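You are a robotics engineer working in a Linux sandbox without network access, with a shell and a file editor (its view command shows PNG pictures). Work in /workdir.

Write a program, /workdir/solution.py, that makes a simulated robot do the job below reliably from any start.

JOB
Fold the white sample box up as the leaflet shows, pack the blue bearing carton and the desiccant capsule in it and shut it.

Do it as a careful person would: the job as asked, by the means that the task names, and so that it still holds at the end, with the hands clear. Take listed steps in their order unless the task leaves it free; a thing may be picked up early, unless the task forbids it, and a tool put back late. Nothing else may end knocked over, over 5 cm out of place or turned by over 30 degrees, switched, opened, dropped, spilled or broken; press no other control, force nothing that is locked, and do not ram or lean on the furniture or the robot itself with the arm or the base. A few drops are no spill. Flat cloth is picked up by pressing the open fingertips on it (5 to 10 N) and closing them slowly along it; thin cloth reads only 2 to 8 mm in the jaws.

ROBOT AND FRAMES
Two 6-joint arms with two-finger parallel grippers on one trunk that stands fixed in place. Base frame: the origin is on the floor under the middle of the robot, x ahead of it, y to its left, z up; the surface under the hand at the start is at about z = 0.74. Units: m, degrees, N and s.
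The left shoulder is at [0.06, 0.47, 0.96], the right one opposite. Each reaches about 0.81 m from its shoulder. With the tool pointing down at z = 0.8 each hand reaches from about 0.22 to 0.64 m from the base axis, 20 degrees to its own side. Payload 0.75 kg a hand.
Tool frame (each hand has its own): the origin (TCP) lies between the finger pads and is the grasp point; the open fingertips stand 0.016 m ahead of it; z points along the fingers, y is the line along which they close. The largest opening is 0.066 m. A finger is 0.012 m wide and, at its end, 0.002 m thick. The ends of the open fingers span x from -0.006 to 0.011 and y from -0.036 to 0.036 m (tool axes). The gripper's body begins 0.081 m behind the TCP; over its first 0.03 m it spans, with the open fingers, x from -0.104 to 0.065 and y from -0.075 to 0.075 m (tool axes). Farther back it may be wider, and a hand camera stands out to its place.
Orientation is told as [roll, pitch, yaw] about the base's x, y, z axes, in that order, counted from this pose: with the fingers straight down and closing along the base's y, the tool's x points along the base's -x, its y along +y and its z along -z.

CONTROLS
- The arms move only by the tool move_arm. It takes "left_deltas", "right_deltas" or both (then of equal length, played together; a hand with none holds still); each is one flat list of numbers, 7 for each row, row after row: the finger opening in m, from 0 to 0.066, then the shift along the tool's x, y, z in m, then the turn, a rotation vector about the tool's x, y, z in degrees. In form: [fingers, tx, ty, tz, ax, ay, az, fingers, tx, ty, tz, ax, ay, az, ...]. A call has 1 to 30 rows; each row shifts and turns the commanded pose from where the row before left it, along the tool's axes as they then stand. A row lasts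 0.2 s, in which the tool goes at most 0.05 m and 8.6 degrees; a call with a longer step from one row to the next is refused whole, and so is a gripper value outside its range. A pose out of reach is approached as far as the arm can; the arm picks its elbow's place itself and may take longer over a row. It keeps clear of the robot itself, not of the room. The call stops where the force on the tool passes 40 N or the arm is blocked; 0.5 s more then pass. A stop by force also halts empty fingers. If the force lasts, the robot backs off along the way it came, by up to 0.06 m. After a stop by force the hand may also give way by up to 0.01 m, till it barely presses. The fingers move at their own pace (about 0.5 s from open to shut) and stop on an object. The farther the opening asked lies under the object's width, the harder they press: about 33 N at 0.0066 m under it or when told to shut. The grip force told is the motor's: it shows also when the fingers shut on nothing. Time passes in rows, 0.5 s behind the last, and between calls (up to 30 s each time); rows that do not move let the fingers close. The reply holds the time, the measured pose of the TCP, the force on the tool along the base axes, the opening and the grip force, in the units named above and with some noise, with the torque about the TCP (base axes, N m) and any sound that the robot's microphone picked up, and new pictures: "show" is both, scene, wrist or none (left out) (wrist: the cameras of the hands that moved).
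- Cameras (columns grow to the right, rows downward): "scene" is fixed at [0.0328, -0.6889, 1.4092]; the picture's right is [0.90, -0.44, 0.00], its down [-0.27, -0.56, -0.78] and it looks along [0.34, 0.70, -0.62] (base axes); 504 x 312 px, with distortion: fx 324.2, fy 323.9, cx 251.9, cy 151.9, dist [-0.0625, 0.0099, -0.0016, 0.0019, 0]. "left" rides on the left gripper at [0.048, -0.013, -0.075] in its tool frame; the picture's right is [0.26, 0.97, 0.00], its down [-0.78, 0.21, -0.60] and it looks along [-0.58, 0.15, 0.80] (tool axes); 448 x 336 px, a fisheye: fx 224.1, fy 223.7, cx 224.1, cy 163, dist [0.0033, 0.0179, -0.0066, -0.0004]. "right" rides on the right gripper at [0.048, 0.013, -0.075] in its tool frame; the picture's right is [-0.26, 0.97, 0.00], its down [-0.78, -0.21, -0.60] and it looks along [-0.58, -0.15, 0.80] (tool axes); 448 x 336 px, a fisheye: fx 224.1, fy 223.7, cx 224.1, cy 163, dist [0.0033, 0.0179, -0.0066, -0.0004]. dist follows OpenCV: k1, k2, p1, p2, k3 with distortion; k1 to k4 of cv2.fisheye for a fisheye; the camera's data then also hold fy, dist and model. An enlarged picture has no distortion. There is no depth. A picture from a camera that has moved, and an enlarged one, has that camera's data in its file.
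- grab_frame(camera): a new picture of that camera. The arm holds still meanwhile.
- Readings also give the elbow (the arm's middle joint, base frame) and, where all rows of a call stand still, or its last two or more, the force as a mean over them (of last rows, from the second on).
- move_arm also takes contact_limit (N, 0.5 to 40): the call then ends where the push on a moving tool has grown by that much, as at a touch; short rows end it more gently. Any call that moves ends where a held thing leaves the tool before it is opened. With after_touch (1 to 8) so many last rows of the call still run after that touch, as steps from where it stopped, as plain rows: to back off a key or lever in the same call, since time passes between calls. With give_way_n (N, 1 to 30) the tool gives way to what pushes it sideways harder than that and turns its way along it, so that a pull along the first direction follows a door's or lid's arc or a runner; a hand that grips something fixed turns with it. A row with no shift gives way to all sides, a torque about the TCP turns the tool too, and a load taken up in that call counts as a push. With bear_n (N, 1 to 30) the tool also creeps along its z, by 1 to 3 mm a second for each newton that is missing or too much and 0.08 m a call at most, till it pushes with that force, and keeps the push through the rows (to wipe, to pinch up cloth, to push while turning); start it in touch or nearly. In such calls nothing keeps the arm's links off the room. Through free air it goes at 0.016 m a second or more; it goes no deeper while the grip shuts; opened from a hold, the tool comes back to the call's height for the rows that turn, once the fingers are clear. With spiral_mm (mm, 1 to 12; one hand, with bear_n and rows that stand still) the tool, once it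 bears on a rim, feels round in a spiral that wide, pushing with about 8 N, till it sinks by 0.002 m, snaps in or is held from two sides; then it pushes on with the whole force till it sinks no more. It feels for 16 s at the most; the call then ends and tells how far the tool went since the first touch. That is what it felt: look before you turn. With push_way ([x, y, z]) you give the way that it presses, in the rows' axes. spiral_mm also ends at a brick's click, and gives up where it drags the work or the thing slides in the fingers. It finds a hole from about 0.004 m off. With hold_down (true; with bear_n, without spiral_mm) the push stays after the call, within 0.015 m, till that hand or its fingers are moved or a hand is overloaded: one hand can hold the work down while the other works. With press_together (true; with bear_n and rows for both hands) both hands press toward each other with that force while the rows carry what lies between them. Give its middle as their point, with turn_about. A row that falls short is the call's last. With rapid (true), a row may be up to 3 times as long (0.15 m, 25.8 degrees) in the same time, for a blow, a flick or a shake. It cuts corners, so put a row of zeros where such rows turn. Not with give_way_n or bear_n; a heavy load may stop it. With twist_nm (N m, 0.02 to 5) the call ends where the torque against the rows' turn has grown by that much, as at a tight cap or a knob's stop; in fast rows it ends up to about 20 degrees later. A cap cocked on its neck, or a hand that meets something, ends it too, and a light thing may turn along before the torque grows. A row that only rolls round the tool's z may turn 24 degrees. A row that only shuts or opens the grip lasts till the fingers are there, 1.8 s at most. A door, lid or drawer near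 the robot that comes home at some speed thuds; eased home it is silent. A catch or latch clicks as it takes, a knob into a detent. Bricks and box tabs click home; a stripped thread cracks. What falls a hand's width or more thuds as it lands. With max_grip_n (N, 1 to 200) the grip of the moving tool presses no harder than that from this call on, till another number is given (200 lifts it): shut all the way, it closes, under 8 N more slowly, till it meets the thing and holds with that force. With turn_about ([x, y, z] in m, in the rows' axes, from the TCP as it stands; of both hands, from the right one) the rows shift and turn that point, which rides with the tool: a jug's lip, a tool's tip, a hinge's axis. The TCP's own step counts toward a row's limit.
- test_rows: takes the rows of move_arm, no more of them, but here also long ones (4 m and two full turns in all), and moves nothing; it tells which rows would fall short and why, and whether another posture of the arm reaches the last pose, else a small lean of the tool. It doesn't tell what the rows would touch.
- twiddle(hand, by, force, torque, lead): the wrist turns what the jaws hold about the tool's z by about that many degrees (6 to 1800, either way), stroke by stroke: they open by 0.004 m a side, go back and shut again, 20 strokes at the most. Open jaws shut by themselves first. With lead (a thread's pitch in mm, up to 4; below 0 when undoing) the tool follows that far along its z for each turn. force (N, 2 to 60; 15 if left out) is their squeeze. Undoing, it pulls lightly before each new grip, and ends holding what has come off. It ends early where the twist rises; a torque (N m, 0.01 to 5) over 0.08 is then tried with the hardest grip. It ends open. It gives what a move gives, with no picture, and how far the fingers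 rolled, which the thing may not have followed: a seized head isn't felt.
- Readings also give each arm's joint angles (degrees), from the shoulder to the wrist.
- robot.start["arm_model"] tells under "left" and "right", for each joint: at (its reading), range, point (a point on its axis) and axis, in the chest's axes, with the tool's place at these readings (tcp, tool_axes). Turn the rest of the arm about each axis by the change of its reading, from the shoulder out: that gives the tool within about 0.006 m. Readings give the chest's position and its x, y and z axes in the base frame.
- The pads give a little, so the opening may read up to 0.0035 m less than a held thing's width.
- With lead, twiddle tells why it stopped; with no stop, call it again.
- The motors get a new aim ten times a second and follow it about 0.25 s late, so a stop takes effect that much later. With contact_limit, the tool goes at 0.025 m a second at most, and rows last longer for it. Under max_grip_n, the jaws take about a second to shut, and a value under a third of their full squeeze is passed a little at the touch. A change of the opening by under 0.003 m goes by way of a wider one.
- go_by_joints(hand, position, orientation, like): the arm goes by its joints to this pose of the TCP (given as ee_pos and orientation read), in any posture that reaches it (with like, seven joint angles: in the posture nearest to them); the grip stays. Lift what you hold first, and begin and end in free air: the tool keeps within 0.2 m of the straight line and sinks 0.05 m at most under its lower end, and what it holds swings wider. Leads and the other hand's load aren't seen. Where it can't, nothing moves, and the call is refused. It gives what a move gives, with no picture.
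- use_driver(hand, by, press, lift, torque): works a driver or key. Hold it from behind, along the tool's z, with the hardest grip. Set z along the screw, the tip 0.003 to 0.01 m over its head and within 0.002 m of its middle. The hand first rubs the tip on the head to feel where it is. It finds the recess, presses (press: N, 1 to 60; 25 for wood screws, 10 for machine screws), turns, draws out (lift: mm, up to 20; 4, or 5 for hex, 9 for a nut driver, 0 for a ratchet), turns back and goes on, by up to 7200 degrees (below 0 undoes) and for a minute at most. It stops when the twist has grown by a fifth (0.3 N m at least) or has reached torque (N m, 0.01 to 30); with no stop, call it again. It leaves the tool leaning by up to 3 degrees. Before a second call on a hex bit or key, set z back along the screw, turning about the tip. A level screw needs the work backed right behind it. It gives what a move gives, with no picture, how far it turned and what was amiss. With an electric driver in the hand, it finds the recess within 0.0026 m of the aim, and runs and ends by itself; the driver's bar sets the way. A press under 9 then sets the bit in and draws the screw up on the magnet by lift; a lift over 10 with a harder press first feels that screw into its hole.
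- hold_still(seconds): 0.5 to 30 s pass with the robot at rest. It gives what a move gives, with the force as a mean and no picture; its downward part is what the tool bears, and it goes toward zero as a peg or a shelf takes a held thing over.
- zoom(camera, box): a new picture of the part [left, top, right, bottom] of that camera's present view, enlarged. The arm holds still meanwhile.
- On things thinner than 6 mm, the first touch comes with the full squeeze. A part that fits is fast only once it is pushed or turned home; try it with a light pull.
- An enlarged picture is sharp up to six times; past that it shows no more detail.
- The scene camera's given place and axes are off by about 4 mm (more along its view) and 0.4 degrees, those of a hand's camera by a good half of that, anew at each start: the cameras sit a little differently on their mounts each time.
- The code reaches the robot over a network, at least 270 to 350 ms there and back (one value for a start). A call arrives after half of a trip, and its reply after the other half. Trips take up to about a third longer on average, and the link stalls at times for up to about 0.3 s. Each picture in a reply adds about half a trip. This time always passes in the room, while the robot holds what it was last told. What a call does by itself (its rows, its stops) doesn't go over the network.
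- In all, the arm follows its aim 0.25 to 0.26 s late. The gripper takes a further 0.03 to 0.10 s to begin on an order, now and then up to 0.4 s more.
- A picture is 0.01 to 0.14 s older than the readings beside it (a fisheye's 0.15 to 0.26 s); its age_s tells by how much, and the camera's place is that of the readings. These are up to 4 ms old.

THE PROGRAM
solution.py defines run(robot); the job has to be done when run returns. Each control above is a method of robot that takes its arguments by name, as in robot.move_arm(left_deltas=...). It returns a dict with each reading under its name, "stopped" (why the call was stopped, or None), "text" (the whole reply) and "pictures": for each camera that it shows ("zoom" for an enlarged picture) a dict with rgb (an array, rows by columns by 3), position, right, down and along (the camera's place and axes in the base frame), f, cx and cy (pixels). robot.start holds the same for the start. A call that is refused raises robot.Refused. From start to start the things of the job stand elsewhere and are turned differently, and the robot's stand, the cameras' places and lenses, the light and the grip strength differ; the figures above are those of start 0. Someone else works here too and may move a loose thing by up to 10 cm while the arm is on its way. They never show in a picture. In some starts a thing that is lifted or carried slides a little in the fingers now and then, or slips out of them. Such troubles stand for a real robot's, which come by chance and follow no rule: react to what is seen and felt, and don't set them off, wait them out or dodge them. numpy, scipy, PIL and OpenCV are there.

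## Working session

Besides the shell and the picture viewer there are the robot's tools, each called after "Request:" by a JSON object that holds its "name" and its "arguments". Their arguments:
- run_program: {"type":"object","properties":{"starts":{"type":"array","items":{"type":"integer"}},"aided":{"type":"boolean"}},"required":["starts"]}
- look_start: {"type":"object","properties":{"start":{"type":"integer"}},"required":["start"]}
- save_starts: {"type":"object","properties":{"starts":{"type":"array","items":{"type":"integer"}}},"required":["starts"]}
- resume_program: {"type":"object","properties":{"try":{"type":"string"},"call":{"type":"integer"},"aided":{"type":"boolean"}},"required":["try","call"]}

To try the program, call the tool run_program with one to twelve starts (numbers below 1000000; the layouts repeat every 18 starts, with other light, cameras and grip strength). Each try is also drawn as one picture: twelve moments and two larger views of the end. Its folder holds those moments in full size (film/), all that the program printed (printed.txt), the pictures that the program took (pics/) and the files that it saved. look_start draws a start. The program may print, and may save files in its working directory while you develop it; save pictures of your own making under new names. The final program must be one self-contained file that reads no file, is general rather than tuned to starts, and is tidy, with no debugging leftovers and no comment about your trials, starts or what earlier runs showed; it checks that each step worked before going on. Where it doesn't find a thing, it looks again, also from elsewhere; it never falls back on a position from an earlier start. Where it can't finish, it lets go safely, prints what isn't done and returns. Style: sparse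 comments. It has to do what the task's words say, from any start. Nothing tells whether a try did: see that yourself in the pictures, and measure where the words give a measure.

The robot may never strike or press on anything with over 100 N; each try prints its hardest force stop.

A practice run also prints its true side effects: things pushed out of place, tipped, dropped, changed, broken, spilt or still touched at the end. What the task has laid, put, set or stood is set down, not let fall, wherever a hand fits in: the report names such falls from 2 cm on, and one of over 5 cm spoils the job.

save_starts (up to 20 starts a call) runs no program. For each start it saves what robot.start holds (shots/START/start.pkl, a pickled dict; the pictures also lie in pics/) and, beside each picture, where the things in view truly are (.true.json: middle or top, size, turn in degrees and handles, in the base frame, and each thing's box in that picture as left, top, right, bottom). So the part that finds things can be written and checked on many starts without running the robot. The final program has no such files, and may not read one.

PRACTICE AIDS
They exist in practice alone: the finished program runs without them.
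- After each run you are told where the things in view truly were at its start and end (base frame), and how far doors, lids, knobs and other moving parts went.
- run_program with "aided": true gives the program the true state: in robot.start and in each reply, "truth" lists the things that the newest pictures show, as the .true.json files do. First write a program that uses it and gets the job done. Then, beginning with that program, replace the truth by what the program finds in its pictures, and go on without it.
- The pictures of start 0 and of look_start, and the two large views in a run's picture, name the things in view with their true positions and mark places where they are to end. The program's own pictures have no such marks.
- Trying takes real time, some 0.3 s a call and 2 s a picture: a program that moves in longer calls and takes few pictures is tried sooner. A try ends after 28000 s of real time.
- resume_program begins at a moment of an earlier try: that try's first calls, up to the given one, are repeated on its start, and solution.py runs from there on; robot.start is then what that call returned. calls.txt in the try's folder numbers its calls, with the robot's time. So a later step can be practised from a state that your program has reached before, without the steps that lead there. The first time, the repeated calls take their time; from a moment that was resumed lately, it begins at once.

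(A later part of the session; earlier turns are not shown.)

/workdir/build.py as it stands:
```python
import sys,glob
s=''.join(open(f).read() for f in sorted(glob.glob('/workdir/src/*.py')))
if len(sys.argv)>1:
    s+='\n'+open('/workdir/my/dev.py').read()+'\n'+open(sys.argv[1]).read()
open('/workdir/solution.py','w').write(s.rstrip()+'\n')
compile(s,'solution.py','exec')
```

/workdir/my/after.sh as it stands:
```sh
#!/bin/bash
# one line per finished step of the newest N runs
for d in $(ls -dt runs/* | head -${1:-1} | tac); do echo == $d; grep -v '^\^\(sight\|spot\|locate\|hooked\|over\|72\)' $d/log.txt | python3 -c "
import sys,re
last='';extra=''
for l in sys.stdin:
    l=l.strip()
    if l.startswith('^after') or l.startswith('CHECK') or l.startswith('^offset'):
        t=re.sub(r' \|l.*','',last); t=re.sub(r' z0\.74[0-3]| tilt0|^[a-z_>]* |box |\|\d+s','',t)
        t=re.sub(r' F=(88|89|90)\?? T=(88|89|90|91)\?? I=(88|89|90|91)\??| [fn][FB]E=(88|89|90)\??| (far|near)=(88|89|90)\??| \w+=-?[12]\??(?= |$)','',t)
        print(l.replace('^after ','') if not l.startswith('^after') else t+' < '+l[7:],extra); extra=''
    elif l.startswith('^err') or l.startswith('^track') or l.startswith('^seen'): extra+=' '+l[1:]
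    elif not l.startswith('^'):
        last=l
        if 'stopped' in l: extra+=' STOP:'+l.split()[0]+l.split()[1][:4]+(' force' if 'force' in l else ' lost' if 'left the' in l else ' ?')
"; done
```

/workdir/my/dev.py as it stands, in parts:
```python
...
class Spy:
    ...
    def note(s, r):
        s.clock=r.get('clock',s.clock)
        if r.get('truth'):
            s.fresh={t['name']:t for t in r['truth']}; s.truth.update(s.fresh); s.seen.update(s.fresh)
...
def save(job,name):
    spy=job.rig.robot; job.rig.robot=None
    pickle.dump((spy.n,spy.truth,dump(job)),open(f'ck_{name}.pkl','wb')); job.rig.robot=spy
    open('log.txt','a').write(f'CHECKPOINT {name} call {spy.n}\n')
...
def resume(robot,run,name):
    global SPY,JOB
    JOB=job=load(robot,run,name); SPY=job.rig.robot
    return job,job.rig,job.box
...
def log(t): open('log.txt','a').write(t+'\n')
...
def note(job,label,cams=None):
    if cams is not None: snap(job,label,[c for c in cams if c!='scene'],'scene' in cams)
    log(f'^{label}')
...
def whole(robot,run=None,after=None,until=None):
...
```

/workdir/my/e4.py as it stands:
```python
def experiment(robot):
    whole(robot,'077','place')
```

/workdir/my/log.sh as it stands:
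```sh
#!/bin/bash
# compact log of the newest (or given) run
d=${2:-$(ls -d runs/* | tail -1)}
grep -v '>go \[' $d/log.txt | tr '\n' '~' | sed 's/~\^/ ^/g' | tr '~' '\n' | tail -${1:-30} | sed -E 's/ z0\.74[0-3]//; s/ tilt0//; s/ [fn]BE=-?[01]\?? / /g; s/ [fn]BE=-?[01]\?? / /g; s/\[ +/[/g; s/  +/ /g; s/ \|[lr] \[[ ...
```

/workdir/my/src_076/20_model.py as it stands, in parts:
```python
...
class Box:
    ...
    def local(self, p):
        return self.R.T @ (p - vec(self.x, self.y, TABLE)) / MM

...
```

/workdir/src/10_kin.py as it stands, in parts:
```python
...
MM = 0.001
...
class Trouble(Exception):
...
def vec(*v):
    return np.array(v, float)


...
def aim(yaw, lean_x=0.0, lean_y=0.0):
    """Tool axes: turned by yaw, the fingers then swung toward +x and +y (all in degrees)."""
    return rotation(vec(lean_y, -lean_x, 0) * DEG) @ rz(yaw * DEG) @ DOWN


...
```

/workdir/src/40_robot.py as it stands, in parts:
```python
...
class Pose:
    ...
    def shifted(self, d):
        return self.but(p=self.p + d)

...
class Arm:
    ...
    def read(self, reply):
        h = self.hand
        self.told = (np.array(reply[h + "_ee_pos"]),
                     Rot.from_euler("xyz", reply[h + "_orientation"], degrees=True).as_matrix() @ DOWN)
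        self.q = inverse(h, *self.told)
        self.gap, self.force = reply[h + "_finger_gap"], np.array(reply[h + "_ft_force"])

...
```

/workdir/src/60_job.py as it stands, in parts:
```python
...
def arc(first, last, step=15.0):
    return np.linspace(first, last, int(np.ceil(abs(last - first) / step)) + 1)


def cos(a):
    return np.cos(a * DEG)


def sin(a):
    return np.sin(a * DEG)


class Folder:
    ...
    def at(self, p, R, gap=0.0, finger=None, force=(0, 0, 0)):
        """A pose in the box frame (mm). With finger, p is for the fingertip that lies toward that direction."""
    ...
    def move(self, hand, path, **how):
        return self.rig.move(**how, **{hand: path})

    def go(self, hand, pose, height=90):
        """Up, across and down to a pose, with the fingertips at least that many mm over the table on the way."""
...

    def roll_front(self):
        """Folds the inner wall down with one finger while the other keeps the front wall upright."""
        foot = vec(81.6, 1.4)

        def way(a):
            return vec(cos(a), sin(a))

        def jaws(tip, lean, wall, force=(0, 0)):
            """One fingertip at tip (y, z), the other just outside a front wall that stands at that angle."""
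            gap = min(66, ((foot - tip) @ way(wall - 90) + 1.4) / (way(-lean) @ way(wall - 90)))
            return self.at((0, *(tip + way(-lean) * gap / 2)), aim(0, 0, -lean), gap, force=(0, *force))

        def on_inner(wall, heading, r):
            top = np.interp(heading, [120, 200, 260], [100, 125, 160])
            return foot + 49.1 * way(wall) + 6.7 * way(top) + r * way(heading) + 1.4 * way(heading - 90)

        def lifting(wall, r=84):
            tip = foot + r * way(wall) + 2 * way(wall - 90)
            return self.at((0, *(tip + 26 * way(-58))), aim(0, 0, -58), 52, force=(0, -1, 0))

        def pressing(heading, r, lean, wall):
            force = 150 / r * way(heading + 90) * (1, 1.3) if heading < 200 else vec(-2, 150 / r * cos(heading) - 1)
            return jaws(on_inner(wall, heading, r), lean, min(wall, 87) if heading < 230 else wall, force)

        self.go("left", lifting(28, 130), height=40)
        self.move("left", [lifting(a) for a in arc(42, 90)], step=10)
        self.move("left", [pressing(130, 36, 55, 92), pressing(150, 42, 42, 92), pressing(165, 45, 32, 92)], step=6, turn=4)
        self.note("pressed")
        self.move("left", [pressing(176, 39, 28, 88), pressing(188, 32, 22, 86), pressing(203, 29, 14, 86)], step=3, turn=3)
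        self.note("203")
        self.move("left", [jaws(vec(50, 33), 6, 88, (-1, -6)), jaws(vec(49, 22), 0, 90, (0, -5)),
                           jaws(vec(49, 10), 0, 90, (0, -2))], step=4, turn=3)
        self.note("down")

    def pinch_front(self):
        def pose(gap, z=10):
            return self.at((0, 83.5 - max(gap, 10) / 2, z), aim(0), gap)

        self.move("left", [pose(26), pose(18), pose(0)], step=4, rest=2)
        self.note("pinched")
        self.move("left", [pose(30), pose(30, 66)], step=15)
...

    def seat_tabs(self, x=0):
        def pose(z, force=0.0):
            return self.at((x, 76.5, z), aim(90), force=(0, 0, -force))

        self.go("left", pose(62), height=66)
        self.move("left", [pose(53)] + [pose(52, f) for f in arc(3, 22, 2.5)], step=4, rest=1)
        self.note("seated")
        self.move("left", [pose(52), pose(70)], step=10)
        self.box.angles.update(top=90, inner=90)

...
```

```bash
cd /workdir
awk '/CHECKPOINT front call/{f=1} f' runs/078_start11/log.txt | tr '\n' '~' | sed 's/~\^/ ^/g' | tr '~' '\n' | sed -E 's/ z0\.74[0-3]//; s/ [fn]BE=-?[0-9]+\??//g; s/ nW=1\??//; s/\[ +/[/g; s/  +/ /g; s/^[a-z_]*>//; s/stopped in (row [0-9]+).*/STOP \1/' | cut -c1-250 | head -24; echo; for r in 061 062 063 064 065; do echo $r; my/log.sh 12 runs/${r}_start3 | sed -E 's/ [fn]BE=-?[0-9]+\??//g; s/ nW=1\??//' | cut -c1-170; done | tail -42
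```

```text
CHECKPOINT front call 257
go [258|579s] box 0.353 -0.063 1.1 tilt0 F=44 T=8 I=16 far=83 fFE=83 near=87 nFE=90 |l*[-1 208 42] e[-1 -3 3] g52 F[2 -2 4] |r [-1 -45 3] e[2 0 0] g0 F[-3 -3 22] 
roll_front [259|583s] box 0.353 -0.063 1.1 tilt0 F=80 T=10 I=17 far=82 fFE=87 near=87 nFE=90 |l*[-0 99 62] e[-0 1 -2] g52 F[-7 8 6] |r [-1 -45 3] e[2 0 0] g0 F[-3 -2 22] 
roll_front [260|586s] box 0.353 -0.063 1.1 tilt0 F=91 T=43 I=38 far=82 fFE=96 near=87 nFE=100 |l*[0 66 46] e[0 6 -8] g60 F[-8 11 5] |r [-0 -45 3] e[2 0 0] g0 F[-3 -2 22] ^pressed
roll_front [261|589s] box 0.353 -0.063 1.1 tilt0 F=88 T=46 I=78 far=84 fFE=90 near=87 nFE=90 |l*[-1 70 37] e[-1 1 -5] g34 F[-5 10 6] |r [-0 -45 3] e[2 0 0] g0 F[-3 -2 22] ^203
roll_front [262|591s] box 0.353 -0.063 1.1 tilt0 F=88 T=42 I=101 far=86 fFE=89 near=87 nFE=90 |l*[-1 67 7] e[-1 1 -3] g34 F[-5 10 6] |r [-0 -45 3] e[2 0 0] g0 F[-4 -2 22] ^down
pinch_front [263|593s] box 0.350 -0.060 2.3 tilt0 F=90 T=34 I=119 far=86 fFE=90 near=87 nFE=90 |l*[-6 74 2] e[-6 -5 -8] g26 F[13 -27 -11] |r [-3 -42 3] e[-1 3 0] g0 F[-2 1 19] ^pinched
pinch_front [264|595s] box 0.348 -0.057 z0.749 4.0 tilt5 F=88 T=30 I=115 B=5 far=87 fFE=89 near=88 nFE=90 |l*[-9 73 22] e[-9 5 -44] g32 F[2 -2 -0] |r [-4 -39 7] e[-1 6 4] g0 F[-1 -2 3] STOP row 5
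let_go [265|598s] box 0.349 -0.083 2.9 tilt0 F=50 T=23 I=64 far=84 fFE=83 near=87 nFE=89 |l*[-9 72 95] e[-1 1 -6] g47 F[0 -1 -7] |r [-4 -39 7] e[-0 -0 -0] g0 F[-1 -0 1] 
let_go [266|600s] box 0.349 -0.083 2.9 tilt0 F=50 T=23 I=64 far=84 fFE=83 near=87 nFE=89 |l [-9 72 97] e[-0 1 -5] g47 F[1 -2 -6] |r*[-3 -63 77] e[1 -2 -4] g0 F[-0 -0 -8] 
go [267|603s] box 0.349 -0.083 2.9 tilt0 F=50 T=23 I=64 far=84 fFE=83 near=87 nFE=89 |l*[-82 108 157] e[1 -1 -3] g66 F[11 -13 -2] |r [-3 -63 78] e[1 -2 -2] g0 F[-0 2 -8] 
go [268|606s] box 0.349 -0.083 2.9 tilt0 F=50 T=23 I=64 far=84 fFE=83 near=87 nFE=89 |l [-82 108 158] e[1 -0 -2] g66 F[8 -10 -2] |r*[-83 -123 158] e[2 -2 -2] g66 F[-2 -1 -2] ^after roll the front wall till its tabs click
go [272|611s] box 0.349 -0.083 2.9 tilt0 F=50 T=23 I=64 far=84 fFE=83 near=87 nFE=89 |l [-74 131 158] e[1 -0 -2] g66 F[6 -8 -2] |r*[-1 -47 15] e[-1 -2 -3] g0 F[0 -1 4] 
hold [273|613s] box 0.351 -0.081 3.4 tilt0 F=50 T=23 I=64 far=84 fFE=83 near=87 nFE=89 |l [-74 131 159] e[1 -0 -1] g66 F[5 -7 -3] |r*[1 -45 3] e[1 -0 -0] g0 F[-6 -5 26] 
go [274|616s] box 0.351 -0.081 3.4 tilt0 F=50 T=23 I=64 far=84 fFE=83 near=87 nFE=89 |l*[-0 204 40] e[-0 -8 1] g52 F[2 -1 5] |r [2 -45 3] e[2 -0 0] g0 F[-6 -5 25] 
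roll_front [275|620s] box 0.351 -0.081 3.4 tilt0 F=59 T=22 I=64 far=84 fFE=84 near=87 nFE=89 |l*[3 96 66] e[3 -2 3] g52 F[-8 11 7] |r [2 -45 3] e[2 0 0] g0 F[-5 -5 26] 
roll_front [276|624s] box 0.351 -0.081 3.4 tilt0 F=92 T=22 I=64 far=82 fFE=106 near=86 nFE=133 |l*[3 58 66] e[3 -2 13] g59 F[-10 16 22] |r [2 -45 3] e[2 -0 -0] g0 F[-6 -5 25] ^pressed
roll_front [277|626s] box 0.352 -0.082 2.9 tilt0 F=94 T=28 I=63 far=81 fFE=116 near=82 nFE=125 |l*[4 66 50] e[4 -4 9] g32 F[-8 18 18] |r [3 -46 3] e[3 -1 -0] g0 F[-5 -4 25] ^203
roll_front [278|628s] box 0.352 -0.082 2.9 tilt0 F=93 T=31 I=60 far=82 fFE=117 near=82 nFE=120 |l*[6 63 51] e[6 -3 41] g39 F[9 -13 4] |r [2 -46 3] e[2 -1 0] g0 F[-2 -4 4] STOP row 5
let_go [279|630s] box 0.352 -0.082 2.9 tilt0 F=53 T=23 I=64 far=82 fFE=83 near=82 nFE=90 |l*[8 72 128] e[2 3 -2] g53 F[1 -1 -6] |r [3 -46 4] e[0 0 0] g0 F[-2 -2 3] 
let_go [280|633s] box 0.352 -0.082 2.9 tilt0 F=53 T=23 I=64 far=82 fFE=83 near=82 nFE=90 |l [8 71 130] e[3 2 -1] g53 F[1 -2 -7] |r*[3 -68 78] e[0 -0 -0] g0 F[-2 1 -8] 
go [281|635s] box 0.352 -0.082 2.9 tilt0 F=53 T=23 I=64 far=82 fFE=83 near=82 nFE=90 |l*[-75 131 161] e[1 -0 1] g66 F[10 -13 -2] |r [3 -68 79] e[1 -0 1] g0 F[-1 1 -7] 
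go [282|638s] box 0.352 -0.082 2.9 tilt0 F=53 T=23 I=64 far=82 fFE=83 near=82 nFE=90 |l [-75 131 161] e[0 0 1] g66 F[8 -12 -2] |r*[-83 -101 160] e[0 -2 -0] g66 F[-9 -6 -1] ^after roll the front wall till its tabs click
go [286|642s] box 0.352 -0.082 2.9 tilt0 F=53 T=23 I=64 far=82 fFE=83 near=82 nFE=90 |l [-78 131 161] e[0 1 1] g66 F[8 -9 -3] |r*[1 -45 17] e[1 0 -1] g0 F[-1 -1 4] 

061
roll_front [114] .350 -0.072 -1.1 F=82 T=9 I=13 far=83 fFE=88 near=85 nFE=90 |l*[2 99 64] e[2 2 0] g52 F[-6 9 4] 
roll_front [115] .350 -0.072 -1.1 F=92 T=48 I=29 far=83 fFE=102 near=84 nFE=106 |l*[2 66 48] e[2 6 -5] g60 F[-6 11 5] ^pressed
roll_front [116] .350 -0.072 -1.1 F=85 T=64 I=30 far=84 fFE=91 near=84 nFE=90 |l*[2 68 44] e[2 5 -5] g50 F[-6 7 5] ^r176
roll_front [117] .350 -0.072 -1.1 F=84 T=67 I=37 far=85 fFE=89 near=85 nFE=89 |l*[2 71 43] e[2 3 -3] g40 F[-5 5 6] ^r188
roll_front [118] .350 -0.072 -1.1 F=89 T=72 I=43 far=87 fFE=92 near=87 nFE=92 |l*[2 71 39] e[2 1 -4] g35 F[9 -11 -1] stopped in row 3 (left hand): the held thing left the
062
roll_front [115] .350 -0.072 -1.1 F=92 T=48 I=29 far=83 fFE=102 near=84 nFE=106 |l*[2 66 48] e[2 6 -5] g60 F[-6 11 5] ^pressed
roll_front [116] .350 -0.072 -1.1 F=85 T=64 I=30 far=84 fFE=91 near=84 nFE=90 |l*[2 68 44] e[2 5 -5] g50 F[-6 7 5] ^r176
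roll_front [117] .350 -0.072 -1.1 F=84 T=67 I=37 far=85 fFE=89 near=85 nFE=89 |l*[2 71 43] e[2 3 -3] g40 F[-5 5 6] ^r188
roll_front [118] .350 -0.072 -1.1 F=89 T=72 I=43 far=87 fFE=92 near=87 nFE=92 |l*[2 71 39] e[2 1 -4] g35 F[9 -11 -1] stopped in row 3 (left hand): the held thing left the
roll_front [119] .350 -0.072 -1.1 F=86 T=74 I=38 far=87 fFE=89 near=87 nFE=89 |l*[0 72 42] e[0 2 0] g33 F[-6 10 4] |r*[-1 -45 3] e[1 1 0] g0 F[7 7 17] ^r203
roll_front [121] .350 -0.072 -1.1 F=90 T=76 I=41 far=88 fFE=94 near=88 nFE=94 |l*[0 70 41] e[0 -1 5] g29 F[-6 12 7] ^r220
roll_front [123] .350 -0.072 -1.1 F=89 T=79 I=43 far=88 fFE=91 near=88 nFE=91 |l*[0 71 37] e[0 -1 10] g37 F[10 -14 -1] stopped in row 3 (left hand): the held thing left t
roll_front [124] .350 -0.074 -1.1 F=89 T=90 I=40 far=89 fFE=90 near=89 nFE=90 |l*[1 71 38] e[1 -1 11] g24 F[7 -11 4] |r*[-1 -46 3] e[1 0 0] g0 F[-2 -1 2] stopped in row 3
roll_front [125] .350 -0.074 -1.1 F=90 T=94 I=42 far=90 fFE=91 near=90 nFE=92 |l*[1 71 35] e[1 -1 5] g24 F[-7 13 7] |r*[-1 -46 3] e[1 -0 0] g0 F[3 5 16] 
roll_front [126] .350 -0.074 -1.1 F=90 T=96 I=51 far=90 fFE=90 near=90 nFE=90 |l*[-4 70 28] e[-4 -2 1] g23 F[-1 4 8] |r*[-1 -47 3] e[1 -1 0] g0 F[3 4 24] ^r240
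roll_front [128] .351 -0.075 -1.1 F=90 T=97 I=60 far=90 fFE=90 near=90 nFE=90 |l*[-5 71 27] e[-5 -3 9] g18 F[-12 22 15] ^r258
roll_front [130] .351 -0.075 -1.1 F=90 T=96 I=62 far=90 fFE=90 near=90 nFE=90 |l*[-5 72 27] e[-5 -7 13] g17 F[4 -8 8] ^r272
063
 [132] .351 -0.075 -1.1 tilt1 F=89 T=96 I=64 B=1 far=90 fFE=90 near=90 nFE=90 |l*[-7 75 29] e[-7 -3 5] g17 F[-13 17 -3] ^12
 [134] .351 -0.075 -1.1 tilt1 F=89 T=95 I=65 B=1 far=90 fFE=90 near=90 nFE=90 |l*[-7 75 30] e[-7 -3 6] g17 F[-11 16 -3] ^7
 [136] .351 -0.075 -1.5 tilt1 F=89 T=95 I=65 B=1 far=90 fFE=90 near=90 nFE=90 |l*[-7 75 30] e[-7 -3 6] g17 F[-11 14 -3] ^0
 [138] .350 -0.075 -1.1 F=88 T=89 I=55 far=90 fFE=90 near=90 nFE=90 |l*[-5 75 31] e[-5 -3 7] g30 F[-1 0 0] ^open
064
 [140] .350 -0.075 -1.5 F=88 T=84 I=60 far=89 fFE=90? near=89 nFE=89 |l*[0 67 10] e[0 3 -2] g40 F[-1 -0 5] ^40
 [143] .351 -0.076 -1.5 F=88 T=88 I=72 far=89 fFE=90? near=89 nFE=90 |l*[-1 71 7] e[-1 1 -5] g26 F[15 -25 -9] ^28
 [145] .351 -0.076 -1.7 F=90 T=70 I=109 far=88 fFE=90? near=88 nFE=90 |l*[0 78 10] e[0 4 -2] g12 F[-1 1 -0] stopped in row 3 (left hand): the held thing left the tool; th
 [146] .351 -0.076 -1.7 F=90 T=70 I=109 far=88 fFE=90? near=88 nFE=90 |l*[-1 77 11] e[-1 4 -1] g12 F[-10 19 1] |r*[-2 -45 3] e[1 -2 0] g0 F[-7 -6 28] ^20
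 [149] .351 -0.076 -1.7 F=90 T=69 I=111 far=88 fFE=90? near=88 nFE=90 |l*[-1 78 12] e[-1 1 -0] g8 F[13 -20 -6] ^0
 [152] .349 -0.070 -1.1 F=90 T=70 I=110 far=88 fFE=90? near=88 nFE=90 |l*[-3 85 12] e[-3 7 -0] g8 F[9 -32 -3] ^0
 [154] .350 -0.069 -1.7 F=90 T=74 I=104 far=88 fFE=90? near=88 nFE=90 |l*[4 74 15] e[4 6 3] g31 F[-8 15 5] ^open
065
 [156] .350 -0.069 -1.7 F=90 T=75 I=104 far=88 fFE=90? near=88 nFE=90 |l*[-2 77 68] e[-2 1 -2] g30 F[9 -16 -4] ^up
 [158] .350 -0.069 -1.7 F=90 T=75 I=104 far=88 fFE=90? near=88 nFE=90 |l*[-1 77 63] e[-1 1 5] g0 F[2 -3 5] 
 [159] .350 -0.069 -1.7 F=90 T=75 I=104 far=88 fFE=90? near=88 nFE=90 |l*[-1 77 58] e[-1 1 5] g0 F[2 -2 5] 
 [160] .350 -0.069 -1.7 F=90 T=81 I=98 far=89 fFE=90? near=89 nFE=90 |l*[-2 78 53] e[-2 2 1] g0 F[2 -3 11] ^6
 [161] .350 -0.070 -1.7 F=90 T=84 I=96 far=89 fFE=90? near=89 nFE=90 |l*[-2 78 53] e[-2 2 1] g0 F[-6 8 16] ^12
 [162] .350 -0.070 -1.7 F=90 T=89 I=90 far=89 fFE=90? near=89 nFE=90 |l*[-2 78 52] e[-2 2 0] g0 F[-7 11 24] ^18
 [163] .350 -0.070 -1.7 F=90 T=90 I=89 far=89 fFE=90? near=89 nFE=90 |l*[-2 78 52] e[-2 2 0] g0 F[-7 13 29] ^24
 [164] .350 -0.070 -1.7 F=89 T=90 I=89 far=89 fFE=90? near=89 nFE=90 |l*[-1 77 72] e[-1 1 2] g0 F[-1 0 -7] ^end
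```

```bash
cd /workdir && python3 - <<'E'
s=open('src/60_job.py').read()
a=s.index('    def roll_front(self'); b=s.index('    def seat_tabs(self')
s=s[:a]+'''    def roll_front(self):
        """Folds the inner wall down with one finger while the other keeps the front wall upright."""
        foot, bent = vec(81.6, 1.4), self.box.angles["top"] + self.box.angles["inner"]

        def way(a):
            return vec(cos(a), sin(a))

        def jaws(tip, lean, wall, force=(0, 0)):
            """One fingertip at tip (y, z), the other just outside a front wall that stands at that angle."""
            gap = min(66, ((foot - tip) @ way(wall - 90) + 1.4) / (way(-lean) @ way(wall - 90)))
            return self.at((0, *(tip + way(-lean) * gap / 2)), aim(0, 0, -lean), gap, force=(0, *force))

        def on_inner(wall, heading, r, clear=0.0):
            top = wall + np.interp(heading - wall, [0, 30, 110, 170], [0, 10, 35, 70])
            return foot + 49.1 * way(wall) + 6.7 * way(top) + r * way(heading) + (1.4 + clear) * way(heading - 90)

        def lifting(wall, clear=0.0):
            tip = on_inner(wall, wall + np.interp(bent, [25, 60], [0, 60]) + max(bent - 60, 0), 28, clear)
            return self.at((0, *(tip + 26 * way(-58))), aim(0, 0, -58), 52, force=(0, -1, 0))

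        def pressing(heading, r, lean, wall):
            force = 130 / r * way(heading + 90) if heading < 200 else vec(-2, 130 / r * cos(heading))
            return jaws(on_inner(wall, heading, r), lean, min(wall, 87), force)

        start = max(self.box.angles["front"], 42)
        self.go("left", lifting(start).shifted(self.box.R @ vec(0, 0.055, 0.005 + bent / 4 * MM)), height=75)
        self.move("left", [lifting(start, 8)] + [lifting(a) for a in arc(start, 90)], step=10)
        stages = ((130, 36, 55, 92), (150, 42, 42, 92), (165, 45, 32, 92), (176, 39, 28, 88), (188, 32, 22, 86))
        stages = [pressing(*stage) for stage in stages if stage[0] > 90 + bent] + [pressing(203, 29, 14, 86)]
        self.move("left", stages + [jaws(vec(50, 34), 6, 88, (-1, -3)), jaws(vec(52, 25), 0, 90, (0, -1))], step=4, turn=3)
        self.note("down")

    def pinch_front(self):
        """Squeezes the inner wall against the front wall, the inner fingertip going down with its lower edge."""
        def pose(gap, z):
            return self.at((0, 83.5 - max(gap, 10) / 2, z), aim(0), gap)

        for z in (14, 8, 18):
            self.move("left", [pose(gap, z + above) for gap, above in ((30, 8), (25, 4), (20, 2), (15, 0), (0, 0))], step=3, rest=2)
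            self.note("pinched")
            if self.rig.left.gap < 0.012:
                self.move("left", [pose(30, z), pose(30, 66)], step=15)
                self.box.angles.update(front=90, top=80, inner=100)
                return
        self.move("left", [self.at((0, 72, z), aim(0), 66) for z in (20, 20, 20, 50)], step=10)
        self.box.angles.update(front=52, top=35, inner=50)
        raise Trouble("the inner wall does not come home")

'''+s[b:]
open('src/60_job.py','w').write(s)
open('my/e4.py','w').write("def experiment(robot):\n    whole(robot,'078','front')\n")
open('my/tail.sh','w').write('''#!/bin/bash
# calls whose caller matches a pattern, newest run: tail.sh PATTERN [N] [dir]
d=${3:-$(ls -dt runs/* | head -1)}
tr '\\n' '~' < $d/log.txt | sed 's/~\\^/ ^/g' | tr '~' '\\n' | grep -E "^[a-z_>]*($1) " | head -${2:-20} | sed -E 's/ z0\\.74[0-3]| tilt0|box |\\|[0-9]+s//g; s/ [a-zA-Z]+=-?[01]\\?? / /g; s/ [a-zA-Z]+=-?[01]\\?? / /g; s/ F=(88|89|90)\\?? T=(88|89|90|91)\\?? I=(88|89|90|91)\\??//; s/ [fn][FB]E=(88|89|90|-[0-9]+)\\??//g; s/ (far|near)=(88|89|90)\\??//g; s/\\[ +/[/g; s/  +/ /g; s/^[a-z_]*>//; s/stopped in (row [0-9]+)[^:]*: (the [a-z]+).*/STOP \\1 \\2/; s/ \\|[lr] \\[[^|]*F\\[[^]]*\\]//' | cut -c1-200
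''')
E
chmod +x my/tail.sh; python3 build.py my/e4.py; NOBOX=1 LIM=5 LX=.4925 python3 my/mock.py 11
```

```text
  ! go:665<fold_ear:794<ears_in:1284 joint=1(right q5) plate=4(r:rail w:plate)
  ! fold_ear:795<ears_in:1284 joint=2(right q5) plate=4(r:rail w:plate)
DONE
clock 326
```

Request:
{"name": "resume_program", "arguments": {"try": "078_start11", "call": 257, "aided": true}}

```text
start 11: the program ran to its end; ended at 734 s after 60 calls; force stops 0; side effects: sample box is still touched; picture: runs/079_start11/film.png
truly, at the start (base frame, m): white sample box middle [0.308, -0.089, 0.741], turned 149.0 degrees; blue bearing carton middle [0.284, 0.296, 0.75], turned -74.0 degrees; white sample box inside top [0.307, -0.091, 0.743], turned 149.0 degrees; desiccant capsule middle [0.35, 0.212, 0.75], turned 27.0 degrees; white sample box inner wall middle [0.391, 0.049, 0.741], turned to 0.0 degrees (shut 90.0, open 0.0); white sample box right front ear middle [0.277, 0.055, 0.741], turned to -0.0 degrees (shut 90.0, open 0.0); white sample box left side middle [0.395, -0.141, 0.741], turned to -0.0 degrees (shut 90.0, open 0.0); white sample box wall top middle [0.377, 0.026, 0.741], turned to -0.0 degrees (shut 90.0, open 0.0); white sample box front wall middle [0.363, 0.002, 0.741], turned to -0.0 degrees (shut 90.0, open 0.0); white sample box back wall middle [0.254, -0.18, 0.741], turned to -0.0 degrees (shut 90.0, open 0.0); white sample box left front ear middle [0.45, -0.049, 0.741], turned to -0.0 degrees (shut 90.0, open 0.0); white sample box left back ear middle [0.341, -0.232, 0.741], turned to 0.0 degrees (shut 90.0, open 0.0); leaflet middle [0.589, -0.087, 0.873], turned -91.0 degrees; white sample box right side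 middle [0.221, -0.037, 0.741], turned to -0.0 degrees (shut 90.0, open 0.0); white sample box right back ear middle [0.167, -0.128, 0.741], turned to 0.0 degrees (shut 90.0, open 0.0); white sample box lid middle [0.202, -0.267, 0.741], turned to 0.0 degrees (shut 90.0, open 0.0)
truly, at the end (base frame, m): white sample box middle [0.354, -0.069, 0.741], turned -179.0 degrees; blue bearing carton middle [0.441, 0.196, 0.75], turned 1.0 degrees; white sample box inside top [0.354, -0.071, 0.743], turned -179.0 degrees; desiccant capsule middle [0.53, 0.198, 0.75], turned 27.0 degrees; white sample box back wall middle [0.356, -0.175, 0.741], turned to 0.2 degrees (shut 90.0, open 0.0); white sample box left side middle [0.433, -0.068, 0.766], turned to 84.4 degrees (shut 90.0, open 0.0); white sample box right side middle [0.277, -0.07, 0.766], turned to 87.1 degrees (shut 90.0, open 0.0); white sample box left back ear middle [0.445, -0.172, 0.765], turned to -22.8 degrees (shut 90.0, open 0.0); white sample box right back ear middle [0.262, -0.17, 0.765], turned to -36.2 degrees (shut 90.0, open 0.0); white sample box inner wall middle [0.353, 0.024, 0.798], turned to 71.7 degrees (shut 90.0, open 0.0); white sample box right front ear middle [0.305, 0.01, 0.767], turned to 87.5 degrees (shut 90.0, open 0.0); white sample box left front ear middle [0.404, 0.013, 0.769], turned to 82.8 degrees (shut 90.0, open 0.0); white sample box wall top middle [0.353, 0.044, 0.783], turned to 26.9 degrees (shut 90.0, open 0.0); white sample box front wall middle [0.353, 0.028, 0.761], turned to 50.8 degrees (shut 90.0, open 0.0); white sample box lid middle [0.357, -0.276, 0.742], turned to -0.2 degrees (shut 90.0, open 0.0); white sample box left lid wing middle [0.448, -0.278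, 0.742], turned to 0.1 degrees (shut 90.0, open 0.0)
truly, parts that move: white sample box inner wall turns from 90 (shut) to 0 (open) degrees: 0 at the start, 0 to 122.7 on the way, 71.7 at the end; white sample box right front ear turns from 90 (shut) to 0 (open) degrees: -0 at the start, -75.6 to 171.7 on the way, 87.5 at the end; white sample box left side turns from 90 (shut) to 0 (open) degrees: -0 at the start, -0 to 148.9 on the way, 84.4 at the end; white sample box wall top turns from 90 (shut) to 0 (open) degrees: -0 at the start, -0.5 to 57.7 on the way, 26.9 at the end; white sample box front wall turns from 90 (shut) to 0 (open) degrees: -0 at the start, -0.1 to 90.6 on the way, 50.8 at the end; white sample box back wall turns from 90 (shut) to 0 (open) degrees: -0 at the start, -0 to 8.3 on the way, 0.2 at the end; white sample box left front ear turns from 90 (shut) to 0 (open) degrees: -0 at the start, -34.4 to 158.7 on the way, 82.8 at the end; white sample box left back ear turns from 90 (shut) to 0 (open) degrees: 0 at the start, -34.4 to 0.2 on the way, -22.8 at the end
trying to roll the front wall till its tabs click: the inner wall does not come home
achieve:1133 < front_rolled:1311 < whole:1537 < experiment:1541 < run:1452 Unfinished('roll the front wall till its tabs click')
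```

```bash
cd /workdir; my/after.sh 1; my/tail.sh 'roll_front|pinch_front|seat_tabs' 14
```

```text
== runs/079_start11
[267] 0.353 -0.066 0.6 F=36 T=23 I=59 far=84 fFE=83 fBE=-23 near=87 nBE=-36 < roll the front wall till its tabs click  STOP:roll>roll_front[260 lost
[279] 0.353 -0.067 0.6 F=35 T=23 I=61 far=84 fFE=83 fBE=-23 near=87 nBE=-36 < roll the front wall till its tabs click 
[293] 0.351 -0.066 1.5 F=46 T=19 I=70 far=84 fFE=83 fBE=-23 near=87 nBE=-36 < roll the front wall till its tabs click 
[314] 0.354 -0.069 0.6 F=51 T=27 I=72 far=84 fFE=83? fBE=-23 near=87 nBE=-36 < roll the front wall till its tabs click  STOP:roll>roll_front[301 lost STOP:roll>roll_front[302 lost STOP:roll>roll_front[303 lost STOP:roll>roll_front[304 lost STOP:roll>roll_front[307 lost
roll_front [259] 0.353 -0.063 1.1 F=80 T=10 I=17 far=82 near=87 |l*[0 98 63] e[0 2 -1] g51 F[-6 9 5] 
roll_front [260] 0.353 -0.063 1.1 F=88 T=44 I=97 far=85 near=86 |l*[0 69 26] e[0 1 1] g32 F[12 -18 -0] STOP row 28 the held
roll_front [261] 0.353 -0.064 0.6 F=89 T=41 I=96 far=85 near=86 |l*[1 68 30] e[1 1 5] g32 F[-11 19 3] |r*[-1 -46 3] e[2 -1 0] g0 F[7 7 16] ^down
pinch_front [262] 0.354 -0.065 0.6 F=91 T=54 I=123 |l*[2 77 27] e[2 -2 13] g9 F[9 -11 3] ^pinched
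pinch_front [263] 0.353 -0.066 0.6 F=52 T=26 I=65 far=84 fFE=83 near=87 |l*[1 68 71] e[1 -1 5] g30 F[-2 4 -6] 
seat_tabs [265] 0.353 -0.066 0.6 F=20 T=23 I=68 far=84 fFE=83 near=87 |l*[-5 92 22] e[-5 16 -30] g0 F[2 -2 4] ^seated
seat_tabs [266] 0.353 -0.066 0.6 F=36 T=23 I=59 far=84 fFE=83 near=87 |l*[-1 78 70] e[-1 1 0] g0 F[-0 -1 -8] 
roll_front [272] 0.353 -0.066 0.6 F=90 T=26 I=65 far=82 fFE=92 near=87 nFE=91 |l*[5 69 43] e[5 4 3] g52 F[-10 17 10] 
roll_front [273] 0.353 -0.067 0.6 F=89 T=38 I=103 far=85 near=87 |l*[2 68 27] e[2 1 2] g31 F[-10 16 4] ^down
pinch_front [274] 0.354 -0.067 0.6 F=91 T=56 I=122 |l*[3 78 20] e[3 -0 6] g8 F[2 -3 -0] ^pinched
pinch_front [275] 0.353 -0.067 0.6 F=52 T=28 I=68 far=84 fFE=83 near=87 |l*[3 70 65] e[3 2 -1] g30 F[7 -11 -6] 
seat_tabs [277] 0.353 -0.067 0.6 F=19 T=24 I=68 far=84 fFE=83 near=87 |l*[-5 96 19] e[-5 19 -33] g0 F[3 -3 6] ^seated
seat_tabs [278] 0.353 -0.067 0.6 F=35 T=23 I=61 far=84 fFE=83 near=87 |l*[3 78 68] e[3 1 -2] g0 F[0 -0 -7] 
roll_front [284] 0.353 -0.067 0.6 F=82 T=28 I=68 far=82 near=87 |l*[4 71 38] e[4 6 -0] g52 F[-9 14 7] 
```

```bash
cd /workdir
cat > my/e3.py <<'E'
def experiment(robot):
    job,rig,box=resume(robot,'078','front')
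    job.roll_front()
    def pose(gap,z,f=0): return job.at((0,83.5-max(gap,10)/2,z),aim(0),gap,force=(0,0,-f))
    job.move('left',[pose(gap,14+above) for gap,above in ((30,8),(25,4),(20,2),(15,0),(0,0))],step=3,rest=2)
    z=job.box.local(rig.left.pose.p)[2]
    save(job,'pinched')
    for f in (10,14,18,22,26):
        job.move('left',pose(0,z,f),rest=2); job.note(f'{f} clicks {rig.clicks}')
    for g in (4,7):
        job.move('left',pose(g,z,20),rest=3); job.note(f'g{g} clicks {rig.clicks}')
    z=job.box.local(rig.left.pose.p)[2]
    job.move('left',[pose(7,z),pose(16,z)],rest=2); job.note('open')
E
python3 build.py my/e3.py
```

```text
(no output)
```

Request:
{"name": "resume_program", "arguments": {"try": "078_start11", "call": 257, "aided": true}}

```text
start 11: the program ran to its end; ended at 606 s after 12 calls; force stops 0; side effects: sample box is still touched; sample box front is still touched; sample box inner is still touched; picture: runs/080_start11/film.png
truly, at the start (base frame, m): white sample box middle [0.308, -0.089, 0.741], turned 149.0 degrees; blue bearing carton middle [0.284, 0.296, 0.75], turned -74.0 degrees; white sample box inside top [0.307, -0.091, 0.743], turned 149.0 degrees; desiccant capsule middle [0.35, 0.212, 0.75], turned 27.0 degrees; white sample box inner wall middle [0.391, 0.049, 0.741], turned to 0.0 degrees (shut 90.0, open 0.0); white sample box right front ear middle [0.277, 0.055, 0.741], turned to -0.0 degrees (shut 90.0, open 0.0); white sample box left side middle [0.395, -0.141, 0.741], turned to -0.0 degrees (shut 90.0, open 0.0); white sample box wall top middle [0.377, 0.026, 0.741], turned to -0.0 degrees (shut 90.0, open 0.0); white sample box front wall middle [0.363, 0.002, 0.741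], turned to -0.0 degrees (shut 90.0, open 0.0); white sample box back wall middle [0.254, -0.18, 0.741], turned to -0.0 degrees (shut 90.0, open 0.0); white sample box left front ear middle [0.45, -0.049, 0.741], turned to -0.0 degrees (shut 90.0, open 0.0); white sample box left back ear middle [0.341, -0.232, 0.741], turned to 0.0 degrees (shut 90.0, open 0.0); leaflet middle [0.589, -0.087, 0.873], turned -91.0 degrees; white sample box right side middle [0.221, -0.037, 0.741], turned to -0.0 degrees (shut 90.0, open 0.0); white sample box right back ear middle [0.167, -0.128, 0.741], turned to 0.0 degrees (shut 90.0, open 0.0); white sample box lid middle [0.202, -0.267, 0.741], turned to 0.0 degrees (shut 90.0, open 0.0)
truly, at the end (base frame, m): white sample box middle [0.353, -0.062, 0.741], turned -179.0 degrees; blue bearing carton middle [0.441, 0.196, 0.75], turned 1.0 degrees; white sample box inside top [0.353, -0.064, 0.743], turned -179.0 degrees; desiccant capsule middle [0.53, 0.198, 0.75], turned 27.0 degrees; white sample box inner wall middle [0.352, 0.009, 0.771], turned to 115.4 degrees (shut 90.0, open 0.0); white sample box front wall middle [0.351, 0.019, 0.766], turned to 89.7 degrees (shut 90.0, open 0.0); white sample box wall top middle [0.351, 0.016, 0.793], turned to 53.9 degrees (shut 90.0, open 0.0); white sample box left front ear middle [0.4, 0.017, 0.767], turned to 89.6 degrees (shut 90.0, open 0.0); white sample box right front ear middle [0.303, 0.015, 0.767], turned to 89.6 degrees (shut 90.0, open 0.0); white sample box back wall middle [0.355, -0.169, 0.742], turned to 0.3 degrees (shut 90.0, open 0.0); white sample box left side middle [0.43, -0.061, 0.766], turned to 87.9 degrees (shut 90.0, open 0.0); white sample box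 right side middle [0.276, -0.064, 0.766], turned to 88.0 degrees (shut 90.0, open 0.0); white sample box left back ear middle [0.443, -0.164, 0.765], turned to -22.9 degrees (shut 90.0, open 0.0); white sample box right back ear middle [0.261, -0.165, 0.765], turned to -36.3 degrees (shut 90.0, open 0.0); white sample box lid middle [0.357, -0.27, 0.742], turned to -0.3 degrees (shut 90.0, open 0.0); white sample box left lid wing middle [0.448, -0.271, 0.742], turned to 0.1 degrees (shut 90.0, open 0.0)
truly, parts that move: white sample box inner wall turns from 90 (shut) to 0 (open) degrees: 0 at the start, 0 to 121.7 on the way, 115.4 at the end; white sample box right front ear turns from 90 (shut) to 0 (open) degrees: -0 at the start, -0 to 93.8 on the way, 89.6 at the end; white sample box left side turns from 90 (shut) to 0 (open) degrees: -0 at the start, -0 to 88 on the way, 87.9 at the end; white sample box wall top turns from 90 (shut) to 0 (open) degrees: -0 at the start, -0 to 61.3 on the way, 53.9 at the end; white sample box front wall turns from 90 (shut) to 0 (open) degrees: -0 at the start, -0 to 90.6 on the way, 89.7 at the end; white sample box back wall turns from 90 (shut) to 0 (open) degrees: -0 at the start, -0 to 0.3 on the way, 0.3 at the end; white sample box left front ear turns from 90 (shut) to 0 (open) degrees: -0 at the start, -0 to 92.5 on the way, 89.6 at the end; white sample box left back ear turns from 90 (shut) to 0 (open) degrees: 0 at the start, -22.9 to 0 on the way, -22.9 at the end
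```

```bash
cd /workdir; my/tail.sh '' 14; grep -o 'left_gripper_force: [0-9.]*' $(ls -dt runs/* | head -1)/text.txt | cut -d' ' -f2 | tr '\n' ' '
```

```text
go [258] 0.353 -0.063 1.1 F=44 T=8 I=16 far=83 fFE=83 near=87 |l*[-1 210 50] e[-1 -2 3] g52 F[-7 2 6] 
roll_front [259] 0.353 -0.063 1.1 F=80 T=10 I=17 far=82 near=87 |l*[0 97 63] e[0 0 -1] g52 F[-8 9 6] 
roll_front [260] 0.353 -0.063 1.1 F=91 T=43 I=93 far=85 fFE=92 near=86 nFE=94 |l*[1 67 30] e[1 -0 5] g32 F[-9 16 11] ^down
 [261] 0.353 -0.063 1.1 F=91 T=57 I=122 |l*[3 79 21] e[3 0 7] g9 F[5 -8 4] 
 [262] 0.353 -0.063 1.1 F=90 T=59 I=120 |l*[2 79 21] e[2 1 -0] g8 F[-0 0 6] ^10 clicks 0
 [263] 0.353 -0.063 1.1 F=90 T=59 I=120 |l*[2 79 21] e[2 1 -0] g8 F[-2 2 9] ^14 clicks 0
 [264] 0.353 -0.063 1.1 F=90 T=60 I=120 |l*[2 79 20] e[2 1 -0] g8 F[1 -3 15] ^18 clicks 0
 [265] 0.353 -0.063 1.1 F=90 T=60 I=119 |l*[3 79 20] e[3 1 -0] g8 F[4 -8 21] ^22 clicks 0
 [266] 0.353 -0.063 1.1 F=90 T=61 I=119 |l*[3 79 20] e[3 1 -0] g8 F[-4 7 24] ^26 clicks 0
 [267] 0.353 -0.063 1.1 F=90 T=61 I=118 |l*[2 79 20] e[2 1 -1] g8 F[-0 -2 18] ^g4 clicks 0
 [268] 0.353 -0.063 1.1 F=90 T=61 I=118 |l*[-1 80 14] e[-1 2 -7] g9 F[8 -13 10] ^g7 clicks 0
 [269] 0.353 -0.062 1.1 F=90 T=54 I=116 |l*[-2 77 12] e[-2 1 -2] g16 F[-11 16 2] ^open
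0.0 0.1 4.2 21.4 21.1 21.4 21.2 21.3 21.4 15.2 8.6 1.7 
```

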